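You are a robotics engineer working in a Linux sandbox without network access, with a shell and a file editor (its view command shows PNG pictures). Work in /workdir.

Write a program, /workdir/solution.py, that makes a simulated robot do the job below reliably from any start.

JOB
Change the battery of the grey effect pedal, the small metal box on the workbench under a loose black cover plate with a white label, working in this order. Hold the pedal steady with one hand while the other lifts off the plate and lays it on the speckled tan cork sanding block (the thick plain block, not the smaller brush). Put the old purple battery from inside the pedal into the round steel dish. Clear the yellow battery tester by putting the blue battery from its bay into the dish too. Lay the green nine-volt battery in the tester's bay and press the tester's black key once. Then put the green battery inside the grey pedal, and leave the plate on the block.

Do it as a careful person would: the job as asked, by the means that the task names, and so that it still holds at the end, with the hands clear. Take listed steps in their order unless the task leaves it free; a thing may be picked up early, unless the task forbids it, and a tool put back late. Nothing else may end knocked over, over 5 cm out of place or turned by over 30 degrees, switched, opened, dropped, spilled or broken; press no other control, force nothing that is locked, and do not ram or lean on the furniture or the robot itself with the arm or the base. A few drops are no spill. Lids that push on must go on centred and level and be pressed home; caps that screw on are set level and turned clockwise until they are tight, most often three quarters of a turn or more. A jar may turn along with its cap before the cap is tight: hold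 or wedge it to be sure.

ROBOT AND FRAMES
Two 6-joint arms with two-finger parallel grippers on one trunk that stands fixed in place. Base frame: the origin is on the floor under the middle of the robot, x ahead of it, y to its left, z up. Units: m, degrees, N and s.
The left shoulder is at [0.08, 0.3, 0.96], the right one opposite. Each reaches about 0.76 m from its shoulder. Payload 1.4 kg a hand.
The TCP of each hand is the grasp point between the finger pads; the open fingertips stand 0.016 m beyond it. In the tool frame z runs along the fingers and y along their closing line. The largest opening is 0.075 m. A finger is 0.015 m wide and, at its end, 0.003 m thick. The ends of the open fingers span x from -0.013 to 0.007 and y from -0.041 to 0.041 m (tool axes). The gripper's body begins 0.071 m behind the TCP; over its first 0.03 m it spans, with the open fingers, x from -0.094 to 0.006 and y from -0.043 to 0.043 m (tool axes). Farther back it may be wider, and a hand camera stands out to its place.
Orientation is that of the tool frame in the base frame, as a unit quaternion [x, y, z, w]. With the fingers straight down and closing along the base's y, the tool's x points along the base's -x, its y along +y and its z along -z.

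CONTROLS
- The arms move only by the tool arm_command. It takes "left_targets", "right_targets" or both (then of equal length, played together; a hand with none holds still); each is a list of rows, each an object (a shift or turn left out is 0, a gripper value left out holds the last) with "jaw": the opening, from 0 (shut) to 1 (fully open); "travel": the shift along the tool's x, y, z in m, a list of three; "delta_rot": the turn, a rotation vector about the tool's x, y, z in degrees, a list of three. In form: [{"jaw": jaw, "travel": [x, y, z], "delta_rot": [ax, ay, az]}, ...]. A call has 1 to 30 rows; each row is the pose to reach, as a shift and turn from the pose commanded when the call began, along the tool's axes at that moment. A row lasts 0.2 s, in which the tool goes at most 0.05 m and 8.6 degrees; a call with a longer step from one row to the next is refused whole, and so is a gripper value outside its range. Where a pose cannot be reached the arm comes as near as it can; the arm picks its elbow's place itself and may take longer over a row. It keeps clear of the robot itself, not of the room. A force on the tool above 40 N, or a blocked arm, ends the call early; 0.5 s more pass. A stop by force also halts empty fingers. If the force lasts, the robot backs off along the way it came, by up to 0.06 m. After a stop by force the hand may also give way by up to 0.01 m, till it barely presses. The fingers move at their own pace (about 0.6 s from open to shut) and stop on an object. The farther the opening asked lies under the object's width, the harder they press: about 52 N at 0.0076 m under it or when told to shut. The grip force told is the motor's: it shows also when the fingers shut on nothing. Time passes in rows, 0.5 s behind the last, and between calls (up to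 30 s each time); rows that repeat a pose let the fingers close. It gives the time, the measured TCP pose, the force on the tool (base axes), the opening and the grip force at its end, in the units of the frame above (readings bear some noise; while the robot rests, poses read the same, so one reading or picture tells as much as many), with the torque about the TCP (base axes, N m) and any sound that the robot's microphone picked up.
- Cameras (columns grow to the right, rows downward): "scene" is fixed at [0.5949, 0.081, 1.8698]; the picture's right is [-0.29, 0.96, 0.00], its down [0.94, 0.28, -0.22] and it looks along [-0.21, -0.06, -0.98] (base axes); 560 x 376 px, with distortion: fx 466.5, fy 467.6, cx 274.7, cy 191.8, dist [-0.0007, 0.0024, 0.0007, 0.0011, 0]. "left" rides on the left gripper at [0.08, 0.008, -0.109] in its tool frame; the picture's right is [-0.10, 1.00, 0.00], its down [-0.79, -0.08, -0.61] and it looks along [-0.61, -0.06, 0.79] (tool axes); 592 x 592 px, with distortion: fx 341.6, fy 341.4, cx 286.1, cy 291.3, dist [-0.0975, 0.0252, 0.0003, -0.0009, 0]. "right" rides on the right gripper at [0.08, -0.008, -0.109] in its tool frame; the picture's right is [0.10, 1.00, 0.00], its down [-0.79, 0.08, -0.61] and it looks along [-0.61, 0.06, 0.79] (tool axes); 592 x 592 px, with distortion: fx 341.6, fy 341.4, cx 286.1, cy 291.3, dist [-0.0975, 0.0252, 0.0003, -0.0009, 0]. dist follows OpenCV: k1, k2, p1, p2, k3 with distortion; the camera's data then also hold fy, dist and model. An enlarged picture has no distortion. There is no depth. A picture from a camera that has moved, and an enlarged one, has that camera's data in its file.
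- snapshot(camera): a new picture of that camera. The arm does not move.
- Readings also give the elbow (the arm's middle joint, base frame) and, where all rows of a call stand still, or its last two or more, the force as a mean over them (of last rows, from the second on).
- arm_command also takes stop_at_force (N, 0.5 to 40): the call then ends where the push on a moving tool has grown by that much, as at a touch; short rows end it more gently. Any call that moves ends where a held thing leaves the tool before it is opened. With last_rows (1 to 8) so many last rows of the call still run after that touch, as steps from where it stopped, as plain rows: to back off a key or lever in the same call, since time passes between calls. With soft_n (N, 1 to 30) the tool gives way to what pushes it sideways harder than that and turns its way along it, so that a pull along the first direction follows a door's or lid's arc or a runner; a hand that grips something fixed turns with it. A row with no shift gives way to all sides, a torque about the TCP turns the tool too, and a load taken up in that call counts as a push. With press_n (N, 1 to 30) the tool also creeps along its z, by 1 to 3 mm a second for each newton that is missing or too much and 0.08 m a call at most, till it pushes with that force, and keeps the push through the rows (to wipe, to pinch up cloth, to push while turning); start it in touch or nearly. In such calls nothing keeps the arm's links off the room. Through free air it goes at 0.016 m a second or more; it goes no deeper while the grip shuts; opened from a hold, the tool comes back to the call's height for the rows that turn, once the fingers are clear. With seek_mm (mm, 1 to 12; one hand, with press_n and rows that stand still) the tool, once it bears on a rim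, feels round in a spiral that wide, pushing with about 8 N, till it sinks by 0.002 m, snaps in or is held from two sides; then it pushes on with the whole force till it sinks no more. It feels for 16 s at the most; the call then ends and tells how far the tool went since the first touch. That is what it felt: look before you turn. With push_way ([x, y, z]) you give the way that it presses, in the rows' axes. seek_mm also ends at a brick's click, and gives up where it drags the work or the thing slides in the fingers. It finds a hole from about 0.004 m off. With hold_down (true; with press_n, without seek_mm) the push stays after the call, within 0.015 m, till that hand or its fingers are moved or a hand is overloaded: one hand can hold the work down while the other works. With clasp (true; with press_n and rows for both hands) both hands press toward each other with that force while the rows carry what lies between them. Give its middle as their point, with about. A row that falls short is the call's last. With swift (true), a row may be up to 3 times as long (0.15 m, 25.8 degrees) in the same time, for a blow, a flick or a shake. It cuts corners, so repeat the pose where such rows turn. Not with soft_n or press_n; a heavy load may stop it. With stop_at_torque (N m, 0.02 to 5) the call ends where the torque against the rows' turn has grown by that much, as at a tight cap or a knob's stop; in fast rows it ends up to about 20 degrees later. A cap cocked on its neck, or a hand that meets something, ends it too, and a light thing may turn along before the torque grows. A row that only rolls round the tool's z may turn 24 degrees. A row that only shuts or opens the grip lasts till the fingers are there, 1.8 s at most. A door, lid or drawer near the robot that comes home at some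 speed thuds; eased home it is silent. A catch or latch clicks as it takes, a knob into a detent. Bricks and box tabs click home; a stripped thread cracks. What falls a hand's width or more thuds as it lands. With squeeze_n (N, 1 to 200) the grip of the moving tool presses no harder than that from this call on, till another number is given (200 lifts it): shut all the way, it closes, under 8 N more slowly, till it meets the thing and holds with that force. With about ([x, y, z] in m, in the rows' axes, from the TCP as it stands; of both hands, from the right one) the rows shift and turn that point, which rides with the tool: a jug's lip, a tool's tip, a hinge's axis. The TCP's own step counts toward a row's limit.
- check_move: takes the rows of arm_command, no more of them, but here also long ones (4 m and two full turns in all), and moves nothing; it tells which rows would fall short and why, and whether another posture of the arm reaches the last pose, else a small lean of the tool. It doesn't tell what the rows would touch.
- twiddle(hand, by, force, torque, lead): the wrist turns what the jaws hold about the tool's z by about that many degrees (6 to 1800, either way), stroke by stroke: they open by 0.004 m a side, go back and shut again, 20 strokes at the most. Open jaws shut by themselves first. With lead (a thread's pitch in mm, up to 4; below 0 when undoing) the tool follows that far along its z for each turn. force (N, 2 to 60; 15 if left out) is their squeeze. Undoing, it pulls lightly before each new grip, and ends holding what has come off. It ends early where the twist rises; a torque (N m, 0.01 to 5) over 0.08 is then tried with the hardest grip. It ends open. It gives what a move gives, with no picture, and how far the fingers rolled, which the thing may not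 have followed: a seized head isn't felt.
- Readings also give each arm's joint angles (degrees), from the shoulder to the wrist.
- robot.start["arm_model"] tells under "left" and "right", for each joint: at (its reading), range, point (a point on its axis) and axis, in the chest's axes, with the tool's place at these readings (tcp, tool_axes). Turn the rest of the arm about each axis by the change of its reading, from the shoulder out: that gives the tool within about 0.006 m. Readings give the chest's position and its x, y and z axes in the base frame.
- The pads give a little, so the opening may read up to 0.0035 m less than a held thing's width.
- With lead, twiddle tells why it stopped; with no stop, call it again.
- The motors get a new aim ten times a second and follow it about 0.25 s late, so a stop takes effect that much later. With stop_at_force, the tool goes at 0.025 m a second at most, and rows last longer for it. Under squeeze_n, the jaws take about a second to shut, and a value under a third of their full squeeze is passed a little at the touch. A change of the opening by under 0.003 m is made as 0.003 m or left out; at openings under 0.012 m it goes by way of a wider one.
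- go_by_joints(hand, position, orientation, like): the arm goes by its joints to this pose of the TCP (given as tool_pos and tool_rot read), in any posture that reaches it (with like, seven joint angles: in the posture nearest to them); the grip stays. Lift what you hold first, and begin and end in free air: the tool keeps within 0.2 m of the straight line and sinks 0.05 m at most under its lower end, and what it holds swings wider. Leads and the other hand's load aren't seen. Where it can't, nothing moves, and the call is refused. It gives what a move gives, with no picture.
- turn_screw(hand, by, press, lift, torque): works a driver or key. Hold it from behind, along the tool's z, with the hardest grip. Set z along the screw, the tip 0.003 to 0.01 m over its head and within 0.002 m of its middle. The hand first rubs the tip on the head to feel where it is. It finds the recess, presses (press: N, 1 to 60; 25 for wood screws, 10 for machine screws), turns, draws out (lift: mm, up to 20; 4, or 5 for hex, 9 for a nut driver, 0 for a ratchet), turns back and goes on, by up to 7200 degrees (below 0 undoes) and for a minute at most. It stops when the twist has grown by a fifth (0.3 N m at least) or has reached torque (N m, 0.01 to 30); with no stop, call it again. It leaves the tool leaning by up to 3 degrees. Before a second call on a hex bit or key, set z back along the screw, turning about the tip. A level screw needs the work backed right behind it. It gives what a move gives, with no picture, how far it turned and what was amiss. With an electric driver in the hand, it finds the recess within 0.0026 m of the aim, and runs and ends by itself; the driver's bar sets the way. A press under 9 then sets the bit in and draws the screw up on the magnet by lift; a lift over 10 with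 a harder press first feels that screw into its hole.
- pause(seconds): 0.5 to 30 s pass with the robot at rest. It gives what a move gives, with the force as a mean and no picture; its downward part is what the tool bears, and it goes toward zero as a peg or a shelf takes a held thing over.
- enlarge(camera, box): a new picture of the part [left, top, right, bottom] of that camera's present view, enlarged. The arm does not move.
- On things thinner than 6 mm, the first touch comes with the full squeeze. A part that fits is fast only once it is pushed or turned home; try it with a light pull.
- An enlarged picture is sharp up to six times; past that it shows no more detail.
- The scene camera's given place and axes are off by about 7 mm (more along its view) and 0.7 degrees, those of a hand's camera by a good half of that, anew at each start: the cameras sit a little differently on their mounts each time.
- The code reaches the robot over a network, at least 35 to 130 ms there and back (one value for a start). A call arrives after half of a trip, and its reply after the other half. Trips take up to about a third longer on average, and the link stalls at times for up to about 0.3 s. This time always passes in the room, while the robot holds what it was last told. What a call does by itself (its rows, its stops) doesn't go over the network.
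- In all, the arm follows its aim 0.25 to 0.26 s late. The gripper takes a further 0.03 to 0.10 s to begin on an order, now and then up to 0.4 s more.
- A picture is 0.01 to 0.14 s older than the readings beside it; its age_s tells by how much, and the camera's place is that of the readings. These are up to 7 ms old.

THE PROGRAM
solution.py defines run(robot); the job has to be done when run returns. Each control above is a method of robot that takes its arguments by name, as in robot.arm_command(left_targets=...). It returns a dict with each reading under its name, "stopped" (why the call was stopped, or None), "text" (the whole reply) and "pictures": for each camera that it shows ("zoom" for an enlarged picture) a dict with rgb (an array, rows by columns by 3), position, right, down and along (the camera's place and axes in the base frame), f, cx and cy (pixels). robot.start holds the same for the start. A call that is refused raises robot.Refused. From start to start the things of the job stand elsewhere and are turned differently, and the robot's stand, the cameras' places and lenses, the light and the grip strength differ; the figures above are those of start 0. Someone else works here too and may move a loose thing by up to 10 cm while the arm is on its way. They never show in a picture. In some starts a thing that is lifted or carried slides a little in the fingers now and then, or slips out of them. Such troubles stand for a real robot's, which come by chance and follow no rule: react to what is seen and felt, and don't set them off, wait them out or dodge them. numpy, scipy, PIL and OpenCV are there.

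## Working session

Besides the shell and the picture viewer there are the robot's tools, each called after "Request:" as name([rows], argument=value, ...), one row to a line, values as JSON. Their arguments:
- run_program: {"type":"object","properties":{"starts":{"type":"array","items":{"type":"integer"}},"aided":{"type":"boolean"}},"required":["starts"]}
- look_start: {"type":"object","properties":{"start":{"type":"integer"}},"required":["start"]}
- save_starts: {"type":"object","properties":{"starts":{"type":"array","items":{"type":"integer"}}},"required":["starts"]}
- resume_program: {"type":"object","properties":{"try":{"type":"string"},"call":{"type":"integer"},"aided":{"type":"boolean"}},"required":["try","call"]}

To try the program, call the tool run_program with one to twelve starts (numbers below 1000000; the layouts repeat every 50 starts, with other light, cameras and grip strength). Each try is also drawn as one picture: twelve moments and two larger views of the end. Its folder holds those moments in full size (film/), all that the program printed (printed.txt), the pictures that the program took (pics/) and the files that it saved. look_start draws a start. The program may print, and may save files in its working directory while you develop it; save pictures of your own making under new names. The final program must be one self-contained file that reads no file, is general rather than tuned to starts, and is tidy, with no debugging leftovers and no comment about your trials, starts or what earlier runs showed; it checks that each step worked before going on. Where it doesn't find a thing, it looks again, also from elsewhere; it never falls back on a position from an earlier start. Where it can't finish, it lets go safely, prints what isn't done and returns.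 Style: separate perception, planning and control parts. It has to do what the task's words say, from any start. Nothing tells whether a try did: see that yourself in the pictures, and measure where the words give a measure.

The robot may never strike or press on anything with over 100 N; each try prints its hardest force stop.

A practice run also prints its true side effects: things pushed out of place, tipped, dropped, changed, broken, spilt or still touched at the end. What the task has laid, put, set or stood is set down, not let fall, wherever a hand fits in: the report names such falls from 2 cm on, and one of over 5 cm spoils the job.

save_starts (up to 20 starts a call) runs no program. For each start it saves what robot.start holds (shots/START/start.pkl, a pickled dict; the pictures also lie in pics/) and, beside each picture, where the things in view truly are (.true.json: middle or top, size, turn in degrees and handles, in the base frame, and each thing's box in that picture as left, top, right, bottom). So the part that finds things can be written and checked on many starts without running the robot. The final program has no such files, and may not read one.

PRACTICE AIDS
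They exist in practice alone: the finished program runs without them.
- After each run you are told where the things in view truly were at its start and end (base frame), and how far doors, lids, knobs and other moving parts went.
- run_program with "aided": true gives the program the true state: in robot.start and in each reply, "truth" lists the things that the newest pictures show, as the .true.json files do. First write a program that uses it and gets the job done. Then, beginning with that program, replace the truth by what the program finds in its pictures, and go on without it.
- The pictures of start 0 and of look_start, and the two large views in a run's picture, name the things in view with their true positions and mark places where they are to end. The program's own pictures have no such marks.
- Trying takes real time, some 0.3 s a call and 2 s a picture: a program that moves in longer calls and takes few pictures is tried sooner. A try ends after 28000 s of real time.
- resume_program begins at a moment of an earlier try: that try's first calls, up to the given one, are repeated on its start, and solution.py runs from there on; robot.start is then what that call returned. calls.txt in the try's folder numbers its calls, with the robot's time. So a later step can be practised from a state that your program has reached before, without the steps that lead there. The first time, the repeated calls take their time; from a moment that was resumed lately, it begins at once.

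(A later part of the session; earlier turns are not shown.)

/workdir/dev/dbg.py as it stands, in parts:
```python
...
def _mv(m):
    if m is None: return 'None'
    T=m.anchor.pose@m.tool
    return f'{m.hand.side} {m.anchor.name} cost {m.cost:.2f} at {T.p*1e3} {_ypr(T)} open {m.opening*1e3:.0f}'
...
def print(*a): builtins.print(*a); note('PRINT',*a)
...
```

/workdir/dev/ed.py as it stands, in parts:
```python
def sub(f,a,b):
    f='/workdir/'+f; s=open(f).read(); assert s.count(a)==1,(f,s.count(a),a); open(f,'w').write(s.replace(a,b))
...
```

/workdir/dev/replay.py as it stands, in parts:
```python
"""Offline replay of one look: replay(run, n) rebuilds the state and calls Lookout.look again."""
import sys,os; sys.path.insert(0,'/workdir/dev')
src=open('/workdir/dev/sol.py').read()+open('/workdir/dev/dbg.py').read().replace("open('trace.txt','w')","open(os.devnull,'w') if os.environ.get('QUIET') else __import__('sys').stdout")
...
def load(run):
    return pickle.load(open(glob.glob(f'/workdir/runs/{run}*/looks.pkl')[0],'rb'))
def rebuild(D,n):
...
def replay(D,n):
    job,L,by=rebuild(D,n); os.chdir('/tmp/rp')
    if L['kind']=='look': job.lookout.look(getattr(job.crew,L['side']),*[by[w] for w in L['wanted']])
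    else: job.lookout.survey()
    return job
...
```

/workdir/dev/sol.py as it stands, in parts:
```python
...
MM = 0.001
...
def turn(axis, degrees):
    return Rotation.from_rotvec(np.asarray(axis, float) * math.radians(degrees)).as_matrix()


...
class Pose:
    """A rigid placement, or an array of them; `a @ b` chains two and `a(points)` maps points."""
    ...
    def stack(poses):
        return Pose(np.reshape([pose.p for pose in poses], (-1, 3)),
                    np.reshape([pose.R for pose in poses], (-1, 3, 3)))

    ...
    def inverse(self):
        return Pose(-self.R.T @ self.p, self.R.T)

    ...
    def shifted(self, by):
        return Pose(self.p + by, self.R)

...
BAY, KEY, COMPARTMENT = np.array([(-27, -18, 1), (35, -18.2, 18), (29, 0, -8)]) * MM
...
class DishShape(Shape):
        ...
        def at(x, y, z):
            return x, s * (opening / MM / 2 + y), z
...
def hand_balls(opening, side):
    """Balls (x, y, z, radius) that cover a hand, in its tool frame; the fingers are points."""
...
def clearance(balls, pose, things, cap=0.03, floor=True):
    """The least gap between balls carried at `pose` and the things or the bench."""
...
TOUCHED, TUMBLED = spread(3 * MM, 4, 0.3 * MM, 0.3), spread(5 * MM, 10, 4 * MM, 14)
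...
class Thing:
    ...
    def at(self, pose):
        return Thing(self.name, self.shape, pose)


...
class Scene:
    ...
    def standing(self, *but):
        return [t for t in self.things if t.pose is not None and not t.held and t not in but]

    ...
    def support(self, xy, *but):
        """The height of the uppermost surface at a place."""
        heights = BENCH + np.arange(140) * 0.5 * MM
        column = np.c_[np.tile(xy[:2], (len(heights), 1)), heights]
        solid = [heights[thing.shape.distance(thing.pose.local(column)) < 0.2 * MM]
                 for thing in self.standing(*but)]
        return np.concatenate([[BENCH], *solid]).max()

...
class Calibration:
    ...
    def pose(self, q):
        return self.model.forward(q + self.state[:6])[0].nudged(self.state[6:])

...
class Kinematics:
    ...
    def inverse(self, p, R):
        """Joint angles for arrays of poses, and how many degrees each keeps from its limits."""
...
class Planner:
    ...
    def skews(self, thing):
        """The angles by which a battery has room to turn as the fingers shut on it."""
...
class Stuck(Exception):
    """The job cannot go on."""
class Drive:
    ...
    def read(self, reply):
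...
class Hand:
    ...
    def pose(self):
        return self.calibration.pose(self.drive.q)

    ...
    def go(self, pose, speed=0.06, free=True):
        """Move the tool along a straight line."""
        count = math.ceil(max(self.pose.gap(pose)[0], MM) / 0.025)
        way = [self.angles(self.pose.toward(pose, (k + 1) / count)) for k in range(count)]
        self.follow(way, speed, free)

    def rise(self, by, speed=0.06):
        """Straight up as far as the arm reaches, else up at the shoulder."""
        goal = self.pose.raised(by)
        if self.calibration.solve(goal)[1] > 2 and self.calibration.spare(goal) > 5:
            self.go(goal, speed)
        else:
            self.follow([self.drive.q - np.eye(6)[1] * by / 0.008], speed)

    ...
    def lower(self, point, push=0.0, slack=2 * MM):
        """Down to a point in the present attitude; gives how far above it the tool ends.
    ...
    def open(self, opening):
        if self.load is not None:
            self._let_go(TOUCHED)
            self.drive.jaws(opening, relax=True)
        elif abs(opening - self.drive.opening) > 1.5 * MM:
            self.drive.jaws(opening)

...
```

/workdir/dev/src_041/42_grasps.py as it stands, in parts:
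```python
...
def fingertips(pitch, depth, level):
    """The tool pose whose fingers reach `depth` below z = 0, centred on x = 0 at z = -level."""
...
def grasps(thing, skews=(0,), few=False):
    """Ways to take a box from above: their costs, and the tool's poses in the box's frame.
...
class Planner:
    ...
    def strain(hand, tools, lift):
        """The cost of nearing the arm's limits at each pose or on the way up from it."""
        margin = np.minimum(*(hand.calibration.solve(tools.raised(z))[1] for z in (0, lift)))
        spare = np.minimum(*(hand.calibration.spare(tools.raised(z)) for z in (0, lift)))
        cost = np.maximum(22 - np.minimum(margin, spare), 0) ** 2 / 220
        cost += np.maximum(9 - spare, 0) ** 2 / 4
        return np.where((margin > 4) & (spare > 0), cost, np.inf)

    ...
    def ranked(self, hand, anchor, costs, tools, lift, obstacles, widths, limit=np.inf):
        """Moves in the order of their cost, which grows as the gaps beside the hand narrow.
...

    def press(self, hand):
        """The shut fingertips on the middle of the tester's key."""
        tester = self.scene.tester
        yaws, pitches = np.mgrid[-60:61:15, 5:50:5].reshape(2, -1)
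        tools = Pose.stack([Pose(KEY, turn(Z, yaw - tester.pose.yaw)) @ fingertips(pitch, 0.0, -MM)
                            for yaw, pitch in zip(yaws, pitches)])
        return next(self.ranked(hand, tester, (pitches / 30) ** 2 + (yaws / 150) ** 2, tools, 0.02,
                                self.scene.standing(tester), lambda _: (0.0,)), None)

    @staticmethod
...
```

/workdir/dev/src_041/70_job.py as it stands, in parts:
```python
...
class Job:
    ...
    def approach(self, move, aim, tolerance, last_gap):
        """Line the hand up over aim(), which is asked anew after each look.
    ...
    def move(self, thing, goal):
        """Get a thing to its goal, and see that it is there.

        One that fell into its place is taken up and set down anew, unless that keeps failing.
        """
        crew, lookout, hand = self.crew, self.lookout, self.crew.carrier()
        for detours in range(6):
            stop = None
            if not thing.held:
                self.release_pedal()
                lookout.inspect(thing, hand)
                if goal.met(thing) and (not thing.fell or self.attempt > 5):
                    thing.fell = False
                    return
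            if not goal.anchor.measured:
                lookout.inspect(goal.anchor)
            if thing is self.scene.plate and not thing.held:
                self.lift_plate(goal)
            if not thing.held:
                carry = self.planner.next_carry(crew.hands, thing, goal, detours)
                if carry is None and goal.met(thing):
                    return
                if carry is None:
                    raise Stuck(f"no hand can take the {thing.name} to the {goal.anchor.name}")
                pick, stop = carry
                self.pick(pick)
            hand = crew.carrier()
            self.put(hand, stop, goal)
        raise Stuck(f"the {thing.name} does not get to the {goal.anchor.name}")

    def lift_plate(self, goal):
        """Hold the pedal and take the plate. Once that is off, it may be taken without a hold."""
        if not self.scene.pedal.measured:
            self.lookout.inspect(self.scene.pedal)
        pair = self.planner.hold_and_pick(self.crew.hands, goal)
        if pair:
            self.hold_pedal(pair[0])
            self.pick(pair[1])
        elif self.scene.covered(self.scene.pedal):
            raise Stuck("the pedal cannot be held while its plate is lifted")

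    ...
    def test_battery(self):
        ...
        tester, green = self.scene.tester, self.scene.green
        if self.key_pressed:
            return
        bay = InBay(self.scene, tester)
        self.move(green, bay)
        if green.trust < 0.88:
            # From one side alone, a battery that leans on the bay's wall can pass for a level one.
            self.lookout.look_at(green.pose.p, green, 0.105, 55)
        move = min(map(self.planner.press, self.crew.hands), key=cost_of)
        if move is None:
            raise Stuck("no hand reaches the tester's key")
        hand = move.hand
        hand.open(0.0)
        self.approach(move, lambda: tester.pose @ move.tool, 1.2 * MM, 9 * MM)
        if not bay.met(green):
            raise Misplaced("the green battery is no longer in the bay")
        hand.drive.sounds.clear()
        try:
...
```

```bash
cd /workdir && cat src/34_scene.py | sed -n 1,309p
```

```text
# ======================================================================================
# Perception: keeping track of the things
# ======================================================================================

class Scene:
    """Where the things of the job are believed to be."""

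    def __init__(self):
        self.pedal, self.plate = Thing("pedal", pedal_shape()), Thing("plate", plate_shape())
        self.tester, self.block = Thing("tester", tester_shape()), Thing("block", block_shape())
        self.dish = Thing("dish", dish_shape())
        self.purple, self.blue, self.green = self.batteries = [
            Thing(f"{colour} battery", battery_shape(colour))
            for colour in ("purple", "blue", "green")]
        self.things = [self.plate, self.pedal, self.tester, self.block, self.dish, *self.batteries]
        self.clutter = None

    def standing(self, *but):
        return [t for t in self.things if t.pose is not None and not t.held and t not in but]

    def covered(self, thing):
        """Whether the plate lies over a thing."""
        if self.plate.pose is None or thing.pose is None or self.plate.held:
            return False
        offset = self.plate.pose.p - thing.pose.p
        return np.linalg.norm(offset[:2]) < 0.04 and offset[2] > 0.01

    def exposed(self):
        """The things worth looking for: not those in a hand or under the plate."""
        for thing in self.things:
            hidden = (thing is self.block and self.covered(thing)
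                      or thing is self.purple and self.covered(self.pedal))
            if not thing.held and not hidden:
                yield thing

    def loose(self, thing):
        """Whether a thing may lie on others, in any attitude."""
        return thing in self.batteries or (thing is self.plate and thing.pose is not None)

    def support(self, xy, *but):
        """The height of the uppermost surface at a place."""
        heights = BENCH + np.arange(140) * 0.5 * MM
        column = np.c_[np.tile(xy[:2], (len(heights), 1)), heights]
        solid = [heights[thing.shape.distance(thing.pose.local(column)) < 0.2 * MM]
                 for thing in self.standing(*but)]
        return np.concatenate([[BENCH], *solid]).max()

    def skyline(self, xy, radius, *but):
        """The top of the tallest thing within a radius of a place."""
        tops = [BENCH]
        for thing in self.standing(*but):
            beside = np.abs(thing.pose.local([*xy[:2], thing.pose.p[2]])) - thing.shape.extent
            if np.linalg.norm(np.maximum(beside, 0)) < radius:
                tops.append(thing.top)
        return max(tops)

    def floors(self, thing, pose):
        """Heights on which a thing may lie level: under its middle, and under all of it."""
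        if thing is self.plate:
            return sorted({self.skyline(pose.p, radius, thing) for radius in (MM, 0.045)})
        corners = np.array(list(itertools.product((-0.8, 0.8), repeat=3))) * thing.shape.extent
        heights = [self.support(spot, thing) for spot in (pose.p, *pose(corners))]
        return sorted({heights[0], max(heights)})

    def settled(self, thing):
        """The level pose on a surface that is nearest to where the thing is believed to be."""
        axes, half = upright(thing)
        frame = thing.pose @ axes
        z = min(self.floors(thing, thing.pose) + half[2], key=lambda z: abs(z - frame.p[2]))
        return Pose((*frame.p[:2], z), turn(Z, frame.yaw)) @ axes.inverse()

    def note_clutter(self, view, camera):
        """Remember where other things have a battery's colour, in case it has to be sought."""
        chart, self.clutter = Overhead(view, camera, BENCH + 0.01), []
        homes = [t.pose.p for t in (self.pedal, self.tester, self.green) if t.pose is not None]
        for battery in self.batteries:
            for score, *place, _ in chart.spots(battery.shape, 8):
                if score > 0.25 and all(math.dist(place, home[:2]) > 0.07 for home in homes):
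                    self.clutter.append((battery, np.array([[*place, chart.z]])))

    def fade_lookalikes(self, view):
        """Grey out what could pass for a fallen battery: clutter, and the pedal's circuit board."""
        for battery, point in self.clutter or ():
            if battery.fell and not battery.held:
                view.fade(view.hull(point, np.array([0.03])), *TINTS[battery.shape.colour][:2])
        if self.pedal.pose is not None and not self.green.held:
            rim = self.pedal.pose(np.mgrid[-54:55:108, -30:31:60, 24:25].reshape(3, -1).T * MM)
            view.fade(view.hull(rim, np.full(4, 3 * MM)), *BOARD_HUES)

    @staticmethod
    def borne_out(fit, thing):
        if fit.seen[thing.name] < 14:
            return False
        if thing.shape.colour is None:
            return fit.quality(thing) >= 0.52
        return fit.quality(thing) >= 0.6 and fit.colouring(thing) > 0.3

    def track(self, view, camera_spread, screens=(), close=True):
        """Match a picture with the beliefs; gives the fit, the things in it, and those missing.

        Only a close picture moves a belief. `screens` are further things that hide others.
        """
        others = self.standing() + list(screens)
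        subjects = [t for t in self.standing() if len(Edges(view, view.pose, t, others)) >= 14
                    and not (close and np.linalg.norm(t.pose.p - view.pose.p) > 0.42)]
        fit, missing = None, []
        while subjects:
            last, fit = fit, Fit(view, camera_spread,
                                 [(t, t.doubt if close else t.doubt + ROUGH) for t in subjects],
                                 [t for t in others if t not in subjects])
            if last is None:
                fit.search()
            else:
                fit.poses = [last.camera] + [last.pose_of(thing) for thing in subjects]
                fit.refine((3, 2, 1.5, 1.5))
            found = [thing for thing in subjects if self.borne_out(fit, thing)]
            missing += [t for t in subjects if t not in found and fit.quality(t) < 0.35
                        and fit.seen[t.name] >= 20 and fit.shown[t.name] > 0.4]
            if found == subjects:
                level = np.diag([0, 0, 1, 1, 1, 0])
                for thing in found * close:
                    thing.pose = fit.pose_of(thing)
                    thing.trust = max(thing.trust, fit.quality(thing))
                    thing.doubt = FINE + level @ fit.covariance(thing) @ level
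                return fit, found, missing
            subjects = found
        return None, [], missing

    def find(self, thing, view, camera, screens=(), least=0.0):
        """Look all over a picture for a match of at least this quality; tells if there is one."""
        others, best = self.standing(thing) + list(screens), (0, None)
        for odds, pose, doubt in self._guesses(thing, view, camera):
            fit = Fit(view, spread(0, 0), [(thing.at(pose), doubt)], others, camera)
            fit.search(draws=16 if doubt is TUMBLED else 8, keep=2)
            quality, shown = fit.quality(thing), fit.shown[thing.name]
            merit = odds + quality * min(1, 0.7 + shown / 2) - 0.004 * fit.cost
            if (merit > best[0] and shown > 0.3 + 0.3 * thing.trust and quality >= least
                    and self.borne_out(fit, thing)
                    and not self._clashes(thing, fit.pose_of(thing))):
                best = merit, fit
                if merit > 0.87:
                    break
        if best[1] is None:
            return False
        self._adopt(thing, best[1].pose_of(thing), best[1].covariance(thing))
        return True

    def _clashes(self, thing, pose):
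        """Whether a pose would put a thing well inside another that has been measured."""
        core = pose(0.6 * thing.shape.balls[:, :3])
        return self.loose(thing) and any(
            other.measured and other.shape.distance(other.pose.local(core)).min() < -2 * MM
            for other in self.standing(thing))

    def _adopt(self, thing, pose, doubt):
        """Believe a pose, the way round that is likeliest, and level if it is nearly so."""
        twins = [pose @ twin for twin in thing.shape.twins]
        if thing.pose is not None:
            twins.sort(key=lambda twin: twin.gap(thing.pose)[1])
        elif thing is self.pedal and self.plate.pose is not None:
            twins.sort(key=lambda twin: twin.local(self.plate.pose.p)[0])
        thing.pose, thing.doubt, thing.trust = twins[0], ROUGH + doubt, 0.0
        if self.loose(thing) and np.less(thing.pose.gap(self.settled(thing)), (6 * MM, 6)).all():
            thing.pose, thing.doubt = self.settled(thing), ROUGH

    def _guesses(self, thing, view, camera):
        """Poses that the thing may have in a picture: (bonus for being likely, pose, spread)."""
        shape, level, loose = thing.shape, spread(4 * MM, 6, 0, 0), self.loose(thing)
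        for pose in self._first_guesses(thing):
            yield 0.15 * (loose and thing.pose is None), pose, level
        if thing.pose is not None:
            yield -0.05 * (abs(thing.pose.R[2, 2]) < 0.7), thing.pose, thing.doubt + level
            for pose in self._leanings(thing, camera) if shape.colour and thing.handled else ():
                yield -0.04, pose, spread(3 * MM, 6, 1.5 * MM, 4)
        floor = BENCH + (0.015 if loose else 2 * self.pedal.shape.foot * (thing is self.plate))
        top = floor + shape.foot + shape.extent[2]
        spots = [spot for spot in Overhead(view, camera, top).spots(shape) if spot[0] > 0.25]
        if not loose:
            for _, x, y, yaw in spots:
                yield 0.0, Pose((x, y, floor + shape.foot), turn(Z, yaw)), level
            return
        sides = [np.eye(3)] + [turn(X, 90), turn(Y, 90), turn(Y, -90)] * bool(shape.colour)
        for side, (_, x, y, yaw) in itertools.product(sides, spots[:3]):
            R, height = turn(Z, yaw) @ side, np.abs(side[2]) @ shape.extent
            sight, odds = np.array([x, y, top]) - camera.p, -0.05 * (side[2, 2] < 0.5)

            def over(z):
                return Pose(camera.p + sight * (z + height - camera.p[2]) / sight[2], R)

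            floors = sorted({floor for z in (BENCH, 0.895, 0.91, 0.925)
                             for floor in self.floors(thing, over(z))})
            for floor in floors:
                if any(abs(floor - z) < MM for z in self.floors(thing, over(floor))):
                    yield odds, over(floor), level
            if abs(side[2, 0]) < 0.5:
                yield odds - 0.12, over(np.mean(floors) + 3 * MM), TUMBLED

    def _leanings(self, thing, camera):
        """Poses on the line of sight to a battery in which both its sides rest on something."""
        others, balls, axes = self.standing(thing), thing.shape.balls, upright(thing)[0]
        level = turn(Z, (thing.pose @ axes).yaw)
        step = unit(camera.p - thing.pose.p) * MM
        for k, sign in itertools.product((0, 1), (1, -1)):
            side, rests = axes.local(balls[:, :3])[:, 1 - k], []
            for angle in range(8, 40, 4):
                tilted = turn(level[:, k], sign * angle) @ level @ axes.R.T
                pose = Pose(thing.pose.p - 8 * step, tilted)
                while clearance(balls, pose, others) < -0.3 * MM:
                    pose = pose.shifted(step)
                gap = max(clearance(balls[half], pose, others) for half in (side > MM, side < -MM))
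                rests.append((gap, angle, pose))
            if min(rests)[0] < 2 * MM:
                yield min(rests)[2]

    def _first_guesses(self, thing):
        """Where the task's words put a thing: under the plate, in the pedal or in the bay."""
        if thing is self.pedal and self.plate.pose is not None:
            plate = self.plate.pose
            under = Pose([*plate.p[:2], BENCH + thing.shape.foot], turn(Z, plate.yaw))
            return [under @ Pose(X * x * MM) for x in (24, -24, 12, -12, 0)]
        if thing is self.purple and self.pedal.pose is not None:
            return [self.pedal.pose @ Pose(COMPARTMENT + Z * thing.shape.foot, turn(Z, -90))]
        if thing is self.blue and self.tester.pose is not None:
            return [self.tester.pose @ Pose(BAY + Z * thing.shape.foot)]
        return []

    @staticmethod
    def read_print(battery, view, camera):
        """Turn the belief about a battery end for end if the print on its face says so."""
        word = MM * np.array([(x, y, 8.5) for x in (-16, -14, -12, -10, 9, 11, 13)
                              for y in (3, 4.5, 6)])
        pose = battery.pose @ Pose(R=turn(X, 180 * (battery.pose.R[2, 2] < -0.5)))
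        poses = [pose @ twin for twin in battery.shape.twins]
        pixels = np.array([view.project(pose(word), camera) for pose in poses])
        shown = view.shows(pixels).all(0)
        if shown.sum() >= 8 and pose.R[:, 2] @ unit(camera.p - pose.p) > 0.3:
            here, there = view.sample(view.rgb.min(-1), pixels[:, shown]).mean(1)
            battery.pose = poses[int(there > 1.1 * here)]

    def bare_places(self, view, camera):
        """Places on the bare bench, each with its distance from anything else in the picture."""
        chart = Overhead(view, camera, BENCH)
        valid, wood = chart.look("valid") > 0.5, chart.look("wood")
        bare = cv2.medianBlur(np.uint8((wood > 0.5) | ~valid), 5)
        room = cv2.distanceTransform(bare, cv2.DIST_L2, 5) * chart.CELL * valid
        # The bench begins at the row from which on most of what is in view is wood. A floor can
        # look like wood too, so no place is nearer than the things that stand on the bench.
        share = wood[:, 40:-40].sum(1) / np.maximum(valid[:, 40:-40].sum(1), 1)
        ahead = chart.CORNER[0] + chart.CELL * np.arange(len(room))
        nearest = min((t.pose(t.shape.balls[:, :3])[:, 0].min() for t in self.standing(self.plate)),
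                      default=np.inf)
        edge = max(ahead[np.argmax(np.cumsum(0.4 - share[:140]))], nearest)
        room = np.minimum(room, 0.7 * (ahead - edge)[:, None])
        return [(chart.place(i, j), room[i, j])
                for i in range(40, 200, 8) for j in range(110, 370, 8) if room[i, j] > 0.028]


class Calibration:
    """Where a tool truly is: offsets of the joints and a twist, learned from its camera."""

    def __init__(self, model):
        self.model, self.state, self.last = model, np.zeros(12), None
        self.cov = np.zeros((12, 12))
        self.cov[:6, :6] = np.diag(np.square([0.3, 0.7, 0.9, 1.3, 1.3, 2.0]))
        self.cov[6:, 6:] = spread(11 * MM, 1.0, 6 * MM)
        self.map_shifts = []

    def pose(self, q):
        return self.model.forward(q + self.state[:6])[0].nudged(self.state[6:])

    def solve(self, poses):
        """Joint readings at which the tool truly has these poses, and their margins."""
        back = Rotation.from_rotvec(-self.state[9:]).as_matrix()
        q, margin = self.model.inverse(poses.p.reshape(-1, 3) - self.state[6:9],
                                       back @ poses.R.reshape(-1, 3, 3))
        shape = poses.p.shape[:-1]
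        return (q - self.state[:6]).reshape(*shape, 6), margin.reshape(shape)

    def spare(self, poses):
        """The margins of the arm itself, which can be at full stretch when its readings are not.

        All beliefs share a level shift from the base frame; the readings, on average, do not.
        """
        shift = np.mean(self.map_shifts or [np.zeros(3)], 0) * [1, 1, 0]
        margin = self.model.inverse(poses.p.reshape(-1, 3) - shift, poses.R.reshape(-1, 3, 3))[1]
        return margin.reshape(poses.p.shape[:-1])

    def _slopes(self, q, point):
        tool, slopes = self.model.slopes(q + self.state[:6])
        slopes = np.hstack([slopes, np.eye(6)])
        slopes[:3] += np.cross(slopes[3:].T, point - self.pose(q).p).T
        return slopes

    def expect(self, q, camera, jolted=False):
        """The spread of the camera's pose; it has grown with the way since the last picture."""
        way = 1.0 if self.last is None else min(1.0, np.linalg.norm(q - self.last) / 30)
        self.cov[6:, 6:] += spread((0.6 + way + 6 * jolted) * MM, 0.08 + 0.3 * way + 1.5 * jolted)
        self.last, slopes = q, self._slopes(q, camera.p)
        return slopes @ self.cov @ slopes.T

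    def learn(self, q, fit):
        slopes = self._slopes(q, fit.priors[0].p)
        before, after = slopes @ self.cov @ slopes.T, fit.covariance()
        gain = self.cov @ slopes.T @ np.linalg.inv(before)
        self.state = self.state + gain @ fit.priors[0].twist_to(fit.camera)
        self.cov = self.cov - gain @ (before - after) @ gain.T
        self.map_shifts.append(self.pose(q).p - self.model.forward(q)[0].p)
```

```bash
cd /workdir && cat src/60_drive.py && sed -n 1,100p src/64_lookout.py && grep -n "def clearance" -A28 src/*.py | cut -d- -f3- | head -60; grep -h "click" runs/041_start20*/trace.txt | cut -c1-160 | head
```

```text
# ======================================================================================
# Control: driving the joints
# ======================================================================================

class Mishap(Exception):
    """Something went otherwise than planned; the step can be tried again."""


class Slip(Mishap):
    """A load left the fingers."""


class Blocked(Mishap):
    """An arm was stopped on its way."""


class Misplaced(Mishap):
    """A thing is not where the plan had it."""


class Stuck(Exception):
    """The job cannot go on."""


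class Drive:
    """Moves one arm's joints to where they are wanted, allowing for their friction.

    A joint rests short of its command by `PLAY`, on the side it came from, plus a `bias`.
    """

    PLAY = np.array([0.15, 0.5, 0.4, 0.33, 0.2, 0.2])

    def __init__(self, robot, side):
        self.robot, self.side = robot, side
        chest = Pose(robot.start["chest position"], np.array(robot.start["chest axes"]).T)
        self.model = Kinematics(robot.start["arm_model"][side], chest)
        self.lag, self.bias, self.sounds = np.zeros(6), np.zeros(6), []
        self.tool = self.q = self.opening = None
        self.read(robot.start)

    def read(self, reply):
        def get(name):
            return reply[f"{self.side}_{name}"]
        self.tool = Pose(get("tool_pos"), Rotation.from_quat(get("tool_rot")).as_matrix())
        q = np.array(get("joint angles"))[self.model.joints]
        tool, slopes = self.model.slopes(q)
        self.q = q + np.linalg.pinv(slopes[:3]) @ (self.tool.p - tool.p)
        self.opening = get("gripper_width")
        self.sounds.append(str(reply.get("heard", "")))

    def _commands(self, path, speed):
        """Joint commands, one for each row, that lead along the path."""
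        lag, start, commands = self.lag, self.q, []
        for goal in path:
            way = goal - start
            poses = [self.model.forward(start + way * share)[0] for share in np.linspace(0, 1, 7)]
            shift, angle = 6 * np.max([a.gap(b) for a, b in zip(poses, poses[1:])], 0)
            count = max(1, math.ceil(shift / (0.2 * speed)), math.ceil(angle / 5.5))
            slack = self.bias + np.sign(way) * self.PLAY - lag
            lag = lag + np.clip(slack, -2 * np.abs(way), 2 * np.abs(way))
            if way.any():
                shares = np.r_[1:count + 1, count] / count
                commands += [start + way * share + lag for share in shares]
            start = goal
        return commands

    def _bridged(self, commands):
        """The commands with more put in where a step is too long, as after a hard push."""
        bridged = [self.q + self.lag]
        for command in commands:
            shift, angle = self.model.forward(bridged[-1])[0].gap(self.model.forward(command)[0])
            count = 1 + int(max(shift / 0.045, angle / 8))
            bridged += list(np.linspace(bridged[-1], command, count + 1)[1:])
        return bridged[1:]

    def _play(self, commands, jaw=None, **options):
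        """One call with a row for each joint command, and one more for the jaw if given."""
        last = self.q + self.lag
        origin = self.model.forward(last)[0].inverse()
        steps = [origin @ self.model.forward(command)[0] for command in commands]
        rows = [{"travel": step.p.tolist(), "delta_rot": np.degrees(rotvec(step.R)).tolist()}
                for step in steps]
        if jaw is not None:
            rows.append({**(rows[-1] if rows else {}), "jaw": jaw})
        reply = self.robot.arm_command(**{f"{self.side}_targets": rows}, **options)
        self.read(reply)
        stopped = reply["stopped"] or next((key for key in reply if "out of reach" in key), None)
        self.lag = self.bias.copy() if stopped else [last, *commands][-1] - self.q
        return stopped

    def follow(self, path, speed, free, dwell):
        """Go through joint waypoints and dwell some rows; gives the reason for an early stop."""
        last_way = path[-1] - (self.q if len(path) == 1 else path[-2])
        commands = self._bridged(self._commands(path, speed))
        commands += commands[-1:] * dwell
        for first in range(0, len(commands), 30):
            stopped = self._play(commands[first:first + 30])
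            if stopped:
                return stopped
        if free:
            self.bias += 0.6 * (np.abs(last_way) > 0.5) * np.clip(path[-1] - self.q, -1, 1)
        return None

    def jaws(self, opening, squeeze=None, relax=False):
        """Work the fingers; with `relax` the arm first stops pushing on what it touches."""
        play = 0.6 * self.PLAY
        eased = self.q + self.bias + np.clip(self.lag - self.bias, -play, play)
        self._play(self._bridged([eased] * 2 * relax), float(np.clip(opening / OPENING, 0, 1)),
                   **({"squeeze_n": squeeze} if squeeze else {}))


# ======================================================================================
# Control: both hands, and getting the cameras to where they see
# ======================================================================================

class Crew:
    """The two hands, which keep out of each other's way."""

    def __init__(self, robot, planner):
        self.planner, self.holder = planner, None
        self.left, self.right = self.hands = Hand(robot, "left"), Hand(robot, "right")

    def free(self):
        return [hand for hand in self.hands if hand is not self.holder]

    def idle(self):
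        return [hand for hand in self.free() if hand.load is None]

    def carrier(self):
        return next((hand for hand in self.hands if hand.load is not None), None)

    def fixed(self):
        """The hand that stays where it is, as an obstacle."""
        return [self.holder.obstacle()] if self.holder else []

    def screens(self, hand):
        return [other.obstacle() for other in self.hands if other is not hand]

    def travel(self, hand, q):
        """Over everything to a place above `q`, once the other hand is out of the way."""
        self.park(*(other for other in self.idle() if other is not hand))
        self._travel(hand, q)

    def _travel(self, hand, q):
        route = self.planner.route(hand, q, self.screens(hand))
        hand.follow(route, 0.15 if hand.load is None else 0.11)

    def park(self, *hands):
        for hand in hands:
            rest = Pose((0.27, 0.34 * hand.sign, 1.06), lean(0, 15))
            if hand.pose.gap(rest)[0] > 0.04:
                self._travel(hand, hand.angles(rest))

    def withdraw(self, hand):
        """Straight up till the fingers and their load are over the things around them."""
        height = self.planner.headroom(hand.pose, hand.tip_balls())
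        if height > 0:
            hand.rise(height + 2 * MM)


class Lookout:
    """Takes pictures and keeps the scene and the hands' calibrations up to date."""

    SWEEP = [(0.44, 0.12), (0.44, -0.12), (0.56, 0.2), (0.56, -0.2), (0.42, 0.32), (0.42, -0.32),
             (0.54, 0.02), (0.54, -0.02), (0.64, 0.3), (0.64, -0.3), (0.62, 0.08), (0.62, -0.08)]

    def __init__(self, robot, scene, planner, crew):
        self.robot, self.scene, self.planner, self.crew = robot, scene, planner, crew
        self.gains, self.last = None, None

    def look(self, hand, *wanted):
        """One picture from a hand: it places the hand, its load and the things in view.

        Gives the things that it shows; those `wanted` or missing are sought all over it.
        Where all seem out of place at once, it is more likely the hand that is.
        """
        scene, screens = self.scene, self.crew.screens(hand) + [hand.load] * (hand.load is not None)
        fallen = [(thing, thing.pose) for thing in wanted if thing.outlines]
        for jolted in (False, True):
            view = hand.view()
            scene.fade_lookalikes(view)
            if hand.load is not None:
                hand.check_grip(view, scene.standing())
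            camera_spread = hand.calibration.expect(hand.drive.q, view.pose, jolted)
            fit, seen, missing = scene.track(view, camera_spread, screens)
            if fit or len(missing) < 2:
                break
        camera, found = fit.camera if fit else view.pose, []
        for thing in scene.things:
            if thing in missing:
                thing.doubt, thing.trust = thing.doubt + ROUGH, min(thing.trust, 0.62)
            quality = fit.quality(thing) if thing in seen else 0.0
            unsure = not quality or max(quality, thing.trust) < 0.86
            if thing in missing or thing in wanted and unsure:
                least = min(0.85, max(thing.trust, 0.62 * (thing not in wanted)) + 0.05)
                found.append(scene.find(thing, view, camera, screens, max(least, quality + 0.05)))
        if any(found):
            fit, seen, _ = scene.track(view, camera_spread, screens)
        if fit:
            hand.calibration.learn(hand.drive.q, fit)
            self.last = view, fit.camera
            for thing, before in fallen:
                if thing.outlines.judge(view, fit.camera, before, scene.standing(thing) + screens,
                                        fit.quality(thing) if thing in seen else 0.0):
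                    seen.append(thing)
        if hand.load is not None:
            hand.load.pose = hand.pose @ hand.grip.inverse()
        return seen

    def survey(self):
        """A picture from the fixed camera, with the idle hands out of it; gives what it shows."""
src/20_shapes.py:323:def clearance(balls, pose, things, cap=0.03, floor=True):
    """The least gap between balls carried at `pose` and the things or the bench."""
    points, radii = pose(balls[:, :3]), balls[:, 3]
    gap = min(cap, (points[:, 2] - radii).min() - BENCH) if floor else cap
    for thing in things:
        local = thing.pose.local(points)
        near = (np.abs(local) < thing.shape.extent + (radii + gap)[:, None]).all(1)
        if gap > 0 and near.any():
            gap = min(gap, (thing.shape.distance(local[near]) - radii[near]).min())
    return gap


   #201 t=364 right rows=6  [ 555.9 -187.4  922.9] w=0.0 g=39 F= [4.  1.7 6.8] heard=click
   #267 t=463 right rows=6  [ 555.  -189.2  918.5] w=0.0 g=38 F= [6.2 0.9 3.4] heard=click
   #216 t=382 right rows=6  [ 502.8 -234.5  924.1] w=0.0 g=40 F= [2.8 0.6 6.7] heard=click
   #183 t=332 right rows=6  [ 554.4 -284.7  929.5] w=0.0 g=44 F= [5.4 0.3 7.8] heard=click
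   #170 t=307 right rows=6  [ 504.  -287.1  923.6] w=0.0 g=44 F= [3.4 1.9 7.5] heard=click
   #367 t=620 right rows=6  [ 554.5 -185.2  930.7] w=0.0 g=38 F= [5.7 0.8 8.6] heard=click
   #234 t=423 right rows=6  [ 504.8 -236.1  923.4] w=0.0 g=40 F= [5.7 0.1 8.1] heard=click
   #239 t=436 right rows=5  [ 553.2 -235.7  926.8] w=0.0 g=42 F= [5.1 0.8 7.2] heard=click
   #232 t=393 right rows=6  [ 502.7 -233.6  926. ] w=0.0 g=36 F= [3.5 1.2 7. ] heard=click
```

```bash
cd /workdir && python3 - <<'E'
import sys
sys.path.insert(0,'/workdir/dev')
from ed import sub
sub('src/42_grasps.py','''    def press(self, hand):
        """The shut fingertips on the middle of the tester's key."""
        tester = self.scene.tester
        yaws, pitches = np.mgrid[-60:61:15, 5:50:5].reshape(2, -1)
        tools = Pose.stack([Pose(KEY, turn(Z, yaw - tester.pose.yaw)) @ fingertips(pitch, 0.0, -MM)
                            for yaw, pitch in zip(yaws, pitches)])
        return next(self.ranked(hand, tester, (pitches / 30) ** 2 + (yaws / 150) ** 2, tools, 0.02,
                                self.scene.standing(tester), lambda _: (0.0,)), None)
''','''    def touches(self, hands, thing, point):
        """Moves, best first, that set the shut fingertips on a point of a thing."""
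        yaws, pitches = np.mgrid[-60:61:15, 5:60:5].reshape(2, -1)
        tools = Pose.stack([Pose(point, turn(Z, yaw)) @ fingertips(pitch, 0.0, -MM)
                            for yaw, pitch in zip(yaws, pitches)])
        costs, tools = (pitches / 30) ** 2 + (yaws / 150) ** 2, thing.pose.inverse() @ tools
        return heapq.merge(*(self.ranked(hand, thing, costs, tools, 0.02,
                                         self.scene.standing(thing), lambda _: (0.0,))
                             for hand in hands), key=cost_of)

    def drag(self, hands, thing):
        """A touch on a battery that no hand can take, and a way to draw it along; or None.

        It is to end where it is easy to take, or at least nearer by and with more room.
        """
        others, options = self.scene.standing(thing), []
        for angle, length in itertools.product(range(0, 360, 30), (12, 24, 40)):
            way = turn(Z, angle)[:, 0] * length * MM
            gaps = [clearance(thing.shape.balls, thing.pose.shifted(way * share + Z * 2 * MM),
                              others, floor=False) for share in np.linspace(0, 1, 5)]
            if min(gaps) > min(gaps[0], 0) - 0.5 * MM:
                moved = thing.at(thing.pose.shifted(way))
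                picks = [next(self.picks(hand, moved, *grasps(moved, few=True)), None)
                         for hand in hands]
                options.append((min(30, *map(cost_of, picks)) + 50 * (way[0] - gaps[-1]), way))
        top = np.r_[thing.pose.p[:2], self.scene.support(thing.pose.p)]
        for _, way in sorted(options, key=lambda option: option[0]):
            for move in itertools.islice(self.touches(hands, thing, top), 12):
                end = (thing.pose @ move.tool).shifted(way)
                if (self.strain(move.hand, end, 0.02) < np.inf
                        and clearance(hand_balls(0.0, move.hand.sign), end, others) > MM):
                    return move, way
        return None
''')
sub('src/70_job.py','''        move = min(map(self.planner.press, self.crew.hands), key=cost_of)
''','''        move = next(self.planner.touches(self.crew.hands, tester, tester.pose(KEY)), None)
''')
sub('src/70_job.py','''                if carry is None:
                    raise Stuck(f"no hand can take the {thing.name} to the {goal.anchor.name}")
                pick, stop = carry
''','''                if carry is None:
                    self.drag(thing)
                    continue
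                pick, stop = carry
''')
sub('src/70_job.py','''    def lift_plate(self, goal):
''','''    def drag(self, thing):
        """Draw a fallen battery out of an awkward place, under the shut fingertips."""
        plan = thing in self.scene.batteries and self.planner.drag(self.crew.hands, thing)
        if not plan:
            raise Stuck(f"no hand can take the {thing.name} where it is to go")
        (move, way), push = plan, 9 * MM
        hand = move.hand
        hand.open(0.0)
        self.approach(move, lambda: thing.pose @ move.tool, 2 * MM, 9 * MM)
        spot = (thing.pose @ move.tool).p
        hand.lower(spot, push, np.inf)
        thing.pose, thing.doubt, thing.fell = thing.pose.shifted(way), TUMBLED, True
        hand.go(Pose(spot + way - Z * push, hand.pose.R), 0.025, free=False)
        hand.rise(0.02)

    def lift_plate(self, goal):
''')
E
cat dev/dbg.py | head -80; cat dev/replay.py
```

```text
# ---- debugging harness (not part of the final program)
import pickle, time, traceback, builtins
np.set_printoptions(suppress=True,precision=1,linewidth=200)
_out=open('trace.txt','w')
def note(*a): builtins.print(*a,file=_out,flush=True)
_NAMES={'grey effect pedal':'pedal','pedal base plate':'plate','battery tester':'tester','sanding block':'block','steel parts dish':'dish','old nine-volt battery':'purple battery','blue nine-volt battery':'blue battery','green nine-volt battery':'green battery'}
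class Spy:
    def __init__(s,robot): s.r=robot; s.start=robot.start; s.Refused=robot.Refused; s.n=0; s.truth={}; s.pic=None; s.views=[]
    def __getattr__(s,n):
        def f(**k):
            r=getattr(s.r,n)(**k); s.n+=1
            for t in r.get('truth',[]) or []:
                if t['name'] in _NAMES: s.truth[_NAMES[t['name']]]=t
            if r.get('pictures'): s.pic=list(r['pictures'].values())[0]; s.picn=s.n
            if n=='arm_command':
                h='left' if 'left_targets' in k else 'right'; rows=k[h+'_targets']
                extra=[f'{kk}={str(v)[:160]}' for kk,v in r.items() if v and not kk.startswith(('left_','right_','chest','text','pictures','clock','truth','left joints','right joints'))]
                note(f"   #{s.n} t={r['clock']:.0f} {h} rows={len(rows)}",f"jaw={rows[-1]['jaw']*75:.1f}" if 'jaw' in rows[-1] else '',np.array(r[h+'_tool_pos'])*1e3,'w=%.1f g=%.0f F='%(r[h+'_gripper_width']*1e3,r[h+'_gripper_force']),np.array(r[h+'_contact_force']),*extra)
            return r
        return f
def _ypr(T):
    y=T.R[:,1]; yaw=math.degrees(math.atan2(-y[0],y[1])); f=turn(Z,yaw)[:,0]; z=T.R[:,2]
    return f'yaw {yaw:.0f} pitch {math.degrees(math.atan2(z@f,-z[2])):.0f} roll {math.degrees(math.asin(y[2])):.0f}'
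def _mv(m):
    if m is None: return 'None'
    T=m.anchor.pose@m.tool
    return f'{m.hand.side} {m.anchor.name} cost {m.cost:.2f} at {T.p*1e3} {_ypr(T)} open {m.opening*1e3:.0f}'
def _wrap(cls,name,before=None,after=None):
    f=getattr(cls,name)
    def g(self,*a,**k):
        if before: before(self,*a,**k)
        t=time.process_time(); r=f(self,*a,**k)
        if after: after(self,r,time.process_time()-t,*a,**k)
        return r
    setattr(cls,name,g)
_fits=[]
for _n in('search','refine'): _wrap(Fit,_n,after=lambda f,r,t,*a,**k:_fits.append(f) if not _fits or _fits[-1] is not f else None)
def _draw(job,tag):
    if not _fits: return
    im=np.uint8(255*np.clip(_fits[-1].view.rgb[:,:,::-1]/255,0,1)**0.8); im[_fits[-1].view.covered]//=2; im=cv2.resize(im,None,fx=1.5,fy=1.5,interpolation=cv2.INTER_CUBIC); done=set()
    for f in _fits[::-1]:
        for t,e in zip(f.things,f.edges()):
            if t.name in done or not len(e): continue
            done.add(t.name); o,s=e.match(f.view,2)
            for p,oo,ss in zip(e.pixels,o,s):
                q=(p+.5)*1.5-.5; cv2.circle(im,(int(q[0]*16),int(q[1]*16)),16,(0,255,0) if ss>.5 and abs(oo)<1.5 else (0,0,255),-1,cv2.LINE_AA,4)
    cv2.imwrite(f'v{job.robot.picn:03d}_{tag}.jpg',im,[1,88])
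def _things(job,seen):
    Q={}
    for f in _fits:
        for t in f.things:
            if t.name in f.matched: Q[t.name]=(f.quality(t),f.seen[t.name])
    o=[]
    for t in job.scene.things:
        if t.name in Q:
            tr=job.robot.truth.get(t.name); e=''
            if tr and t.pose is not None: e=f" e{(t.pose.p-tr['centre'])*1e3}{wrap(t.pose.yaw-tr['yaw'],360 if 'batt' in t.name else 180):.0f}" if t.name!='dish' else f" e{(t.pose.p-tr['centre'])*1e3}"
            o.append(f"{t.name[:3]}{'' if t in seen else '*' if t.held else '?'} {Q[t.name][0]:.2f}/{Q[t.name][1]}{e}")
    return ' | '.join(o)
_looks=[]
def _save(L,kind,hand,w):
    def P(p): return None if p is None else (p.p.copy(),p.R.copy())
    _looks.append(dict(kind=kind,side=hand and hand.side,wanted=[t.name for t in w],opened=not L.scene.covered(L.scene.pedal),things=[(t.name,P(t.pose),t.doubt.copy(),t.held) for t in L.scene.things],trust={t.name:t.trust for t in L.scene.things},
        hands={h.side:dict(q=h.drive.q.copy(),opening=h.drive.opening,state=h.calibration.state.copy(),cov=h.calibration.cov.copy(),last=h.calibration.last,mount=P(h.mount),gains=h.gains,load=h.load and h.load.name,grip=P(h.grip),firm=P(h.firm_grip)) for h in L.crew.hands},gains=L.gains))
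def _keep(L):
    p=dict(L.robot.pic); p['rgb']=cv2.imencode('.jpg',p['rgb'][:,:,::-1],[1,97,cv2.IMWRITE_JPEG_SAMPLING_FACTOR,cv2.IMWRITE_JPEG_SAMPLING_FACTOR_444])[1]
    _looks[-1].update(pic=p,n=L.robot.picn,truth=dict(L.robot.truth),after=[(t.name,t.pose and (t.pose.p,t.pose.R)) for t in L.scene.things])
def _prelook(job,hand,*w): _fits.clear(); hand.before=hand.pose; _save(job,'look',hand,w)
def _look(job,seen,t,hand,*w):
    note(f'  look #{job.robot.picn} {hand.side} {t:.1f}s/m{hand.calibration.spare(hand.pose):.0f} corr',hand.before.twist_to(hand.pose)*np.r_[[1e3]*3,[57.3]*3],_things(job,seen)); _draw(job,hand.side); _keep(job)
    if hand.load is not None: G=hand.grip.inverse(); note('     grip',G.p*1e3,'SLID' if hand.grip is hand.firm_grip else '',_ypr(hand.pose),'load tilt',np.degrees(np.arcsin(hand.load.pose.R[2,:2])))
_wrap(Lookout,'look',_prelook,_look)
_wrap(Lookout,'survey',lambda j:(_fits.clear(),j.crew.park(*j.crew.idle()),_save(j,'survey',None,())),lambda j,seen,t:(note(f'  survey #{j.robot.picn} {t:.1f}s',_things(j,seen)),_draw(j,'scene'),_keep(j)))
_wrap(Hand,'calibrate_mount',lambda h:_fits.clear(),lambda h,r,t:note('  mount',h.side,r,h.mount.p*1e3,_fits[-1].quality(_fits[-1].things[0])))
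_wrap(Hand,'steer',lambda h,g,tol:note('  steer miss',h.miss(g)*[1e3,1e3,1e3,1],'angle %.1f'%h.pose.gap(g)[1]))
_wrap(Hand,'lower',None,lambda h,r,t,p,*a,**k:note('  lowered; off by',(h.pose.p-p)*1e3,a,k))
_wrap(Job,'approach',lambda j,m,*a,**k:note(' approach',_mv(m)))
_wrap(Planner,'next_carry',None,lambda j,r,t,*a:note(f' plan {t:.1f}s',r and (_mv(r[0]),'->',r[1].anchor.name,getattr(r[1],'places',[''])[0])))
_wrap(Job,'move',lambda j,t,*a,**k:note('MOVE',t.name))
_wrap(Lookout,'inspect',lambda j,t,*a,**k:note('INSPECT',t.name))
"""Offline replay of one look: replay(run, n) rebuilds the state and calls Lookout.look again."""
import sys,os; sys.path.insert(0,'/workdir/dev')
src=open('/workdir/dev/sol.py').read()+open('/workdir/dev/dbg.py').read().replace("open('trace.txt','w')","open(os.devnull,'w') if os.environ.get('QUIET') else __import__('sys').stdout")
exec(src)
import glob
os.makedirs('/tmp/rp',exist_ok=True)
class Fake:
    Refused=RuntimeError
    def __init__(s,start,L): s.start=start; s.L=L; s.truth=L['truth']; s.picn=L['n']; s.pic=dict(L['pic']); s.pic['rgb']=cv2.imdecode(L['pic']['rgb'],1)[:,:,::-1].copy()
    def snapshot(s,camera): return {'pictures':{camera:s.pic}}
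def load(run):
    return pickle.load(open(glob.glob(f'/workdir/runs/{run}*/looks.pkl')[0],'rb'))
def rebuild(D,n):
    L=next(l for l in D['looks'] if l.get('n')==n); start=dict(D['start'])
    start['pictures']=pickle.load(open('/workdir/shots/0/start.pkl','rb'))['pictures']
    job=Job(Fake(start,L)); P=lambda p:None if p is None else Pose(*p)
    by={t.name:t for t in job.scene.things}
    for name,p,d,h in L['things']: by[name].pose,by[name].doubt,by[name].held=P(p),d,h
    for l in D['looks']:
        for nm,_,_,h in l['things']: by[nm].handled|=h and l.get('n',1e9)<n
    for name,v in L.get('trust',{}).items(): by[name].trust=v
    for h in job.crew.hands:
        s=L['hands'][h.side]; h.drive.q,h.drive.opening=s['q'],s['opening']; c=h.calibration; c.state,c.cov,c.last=s['state'].copy(),s['cov'].copy(),s['last']
        LL=[l for l in D['looks'] if 'n' in l]
        for a,b in zip(LL,LL[1:]):
            if a['n']<n and a['side']==h.side:
                c2=Calibration(h.drive.model); c2.state=b['hands'][h.side]['state']; q=a['hands'][h.side]['q']; c.map_shifts.append(c2.pose(q).p-h.drive.model.forward(q)[0].p)
        h.mount,h.gains,h.load,h.grip,h.firm_grip=P(s['mount']),s['gains'],by.get(s['load']),P(s['grip']),P(s['firm'])
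    job.lookout.gains=L['gains']; job.crew.park=lambda *a:None
    return job,L,by
def replay(D,n):
    job,L,by=rebuild(D,n); os.chdir('/tmp/rp')
    if L['kind']=='look': job.lookout.look(getattr(job.crew,L['side']),*[by[w] for w in L['wanted']])
    else: job.lookout.survey()
    return job
if __name__=='__main__':
    D=load(sys.argv[1])
    for n in (map(int,sys.argv[2:]) if sys.argv[2:] else [l['n'] for l in D['looks'] if 'n' in l]): replay(D,n)
```

```bash
cd /workdir && cat src/*.py > dev/sol.py && cat > dev/t90.py <<'E'
import sys; sys.path.insert(0,'/workdir/dev')
exec(open('/workdir/dev/replay.py').read().split("if __name__")[0])
for run,name in [('041_start203','purple'),('040_start183','purple'),('029_start39','green'),('037_start151','green'),('037_start153','green'),('039_start132','green'),('039_start174','green'),('036_start132','green')]:
    try: D=load(run)
    except Exception as e: print(run,e); continue
    LL=[l for l in D['looks'] if 'n' in l and l['kind']=='look']
    job,L,by=rebuild(D,LL[-1]['n'])
    for nm,p in L['after']:
        if p: by[nm].pose=Pose(*p)
    t=by[name+' battery']; t0=time.process_time()
    r=job.planner.drag(job.crew.hands,t)
    print(run,t.pose.p*1e3,'tilt',np.degrees(np.arcsin(t.pose.R[2])),'%.1fs'%(time.process_time()-t0), r and (_mv(r[0]),r[1]*1e3))
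    if r:
        m=t.at(t.pose.shifted(r[1])); print('    then',[_mv(next(job.planner.picks(h,m,*grasps(m,job.planner.skews(m))),None)) for h in job.crew.hands])
E
OMP_NUM_THREADS=1 QUIET=1 timeout 500 python3 dev/t90.py
```

```text
041_start203 [559.6 108.8 888.5] tilt [ 0.  -0.4 89.6] 0.2s ('left purple battery cost 1.01 at [556.8 109.6 914.1] yaw -15 pitch 30 roll -0 open 0', array([-40.,   0.,   0.]))
    then ['left purple battery cost 0.92 at [514.5 110.6 903.1] yaw -19 pitch 30 roll -0 open 57', 'None']
040_start183 [586.5  61.2 896.9] tilt [-35.1 -18.3  49.1] 0.3s ('left purple battery cost 2.53 at [581.8  66.  923.9] yaw -45 pitch 45 roll 0 open 0', array([ 34.6, -20. ,   0. ]))
    then ['left purple battery cost 2.66 at [596.4  50.  916.2] yaw -6 pitch 44 roll -18 open 31', 'None']
029_start39 [684.8  96.3 908.1] tilt [-20.3  -7.2  68.3] 0.2s None
037_start151 [ 614.9 -150.1  928.2] tilt [30.  12.1 57.2] 0.2s ('right green battery cost 2.26 at [ 608.4 -151.8  954.4] yaw 15 pitch 45 roll -0 open 0', array([-40.,   0.,   0.]))
    then ['None', 'None']
037_start153 [807.4 216.7 828. ] tilt [-36.1 -53.8   2.3] 0.6s None
039_start132 [485.1 -12.3 916.3] tilt [-18.3 -36.9 -47.4] 0.4s ('right green battery cost 1.00 at [482.1 -12.3 945.1] yaw 0 pitch 30 roll -0 open 0', array([40.,  0.,  0.]))
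    then ['left green battery cost 2.06 at [508.2 -18.1 926.1] yaw 43 pitch 44 roll -37 open 35', 'right green battery cost 2.06 at [508.2 -18.1 926.1] yaw 43 pitch 44 roll -37 open 35']
039_start174 [498.9  -2.7 914. ] tilt [-2.5 58.9 31. ] 0.1s ('right green battery cost 1.01 at [496.1  -3.4 946.1] yaw 15 pitch 30 roll 0 open 0', array([-40.,   0.,   0.]))
    then ['left green battery cost 9.68 at [468.7  -2.4 930.9] yaw -65 pitch 44 roll -28 open 31', 'right green battery cost 7.53 at [461.9  -4.7 932.3] yaw 10 pitch 20 roll 8 open 53']
036_start132 [548.7 -29.2 918.4] tilt [45.3  1.2 44.7] 0.5s ('right green battery cost 1.37 at [544.7 -30.2 947.3] yaw 15 pitch 35 roll 0 open 0', array([-40.,   0.,   0.]))
    then ['left green battery cost 0.00 at [504.8 -19.  926.6] yaw -70 pitch 45 roll 1 open 46', 'right green battery cost 22.05 at [504.1 -31.9 936.4] yaw 96 pitch 12 roll -15 open 46']
```

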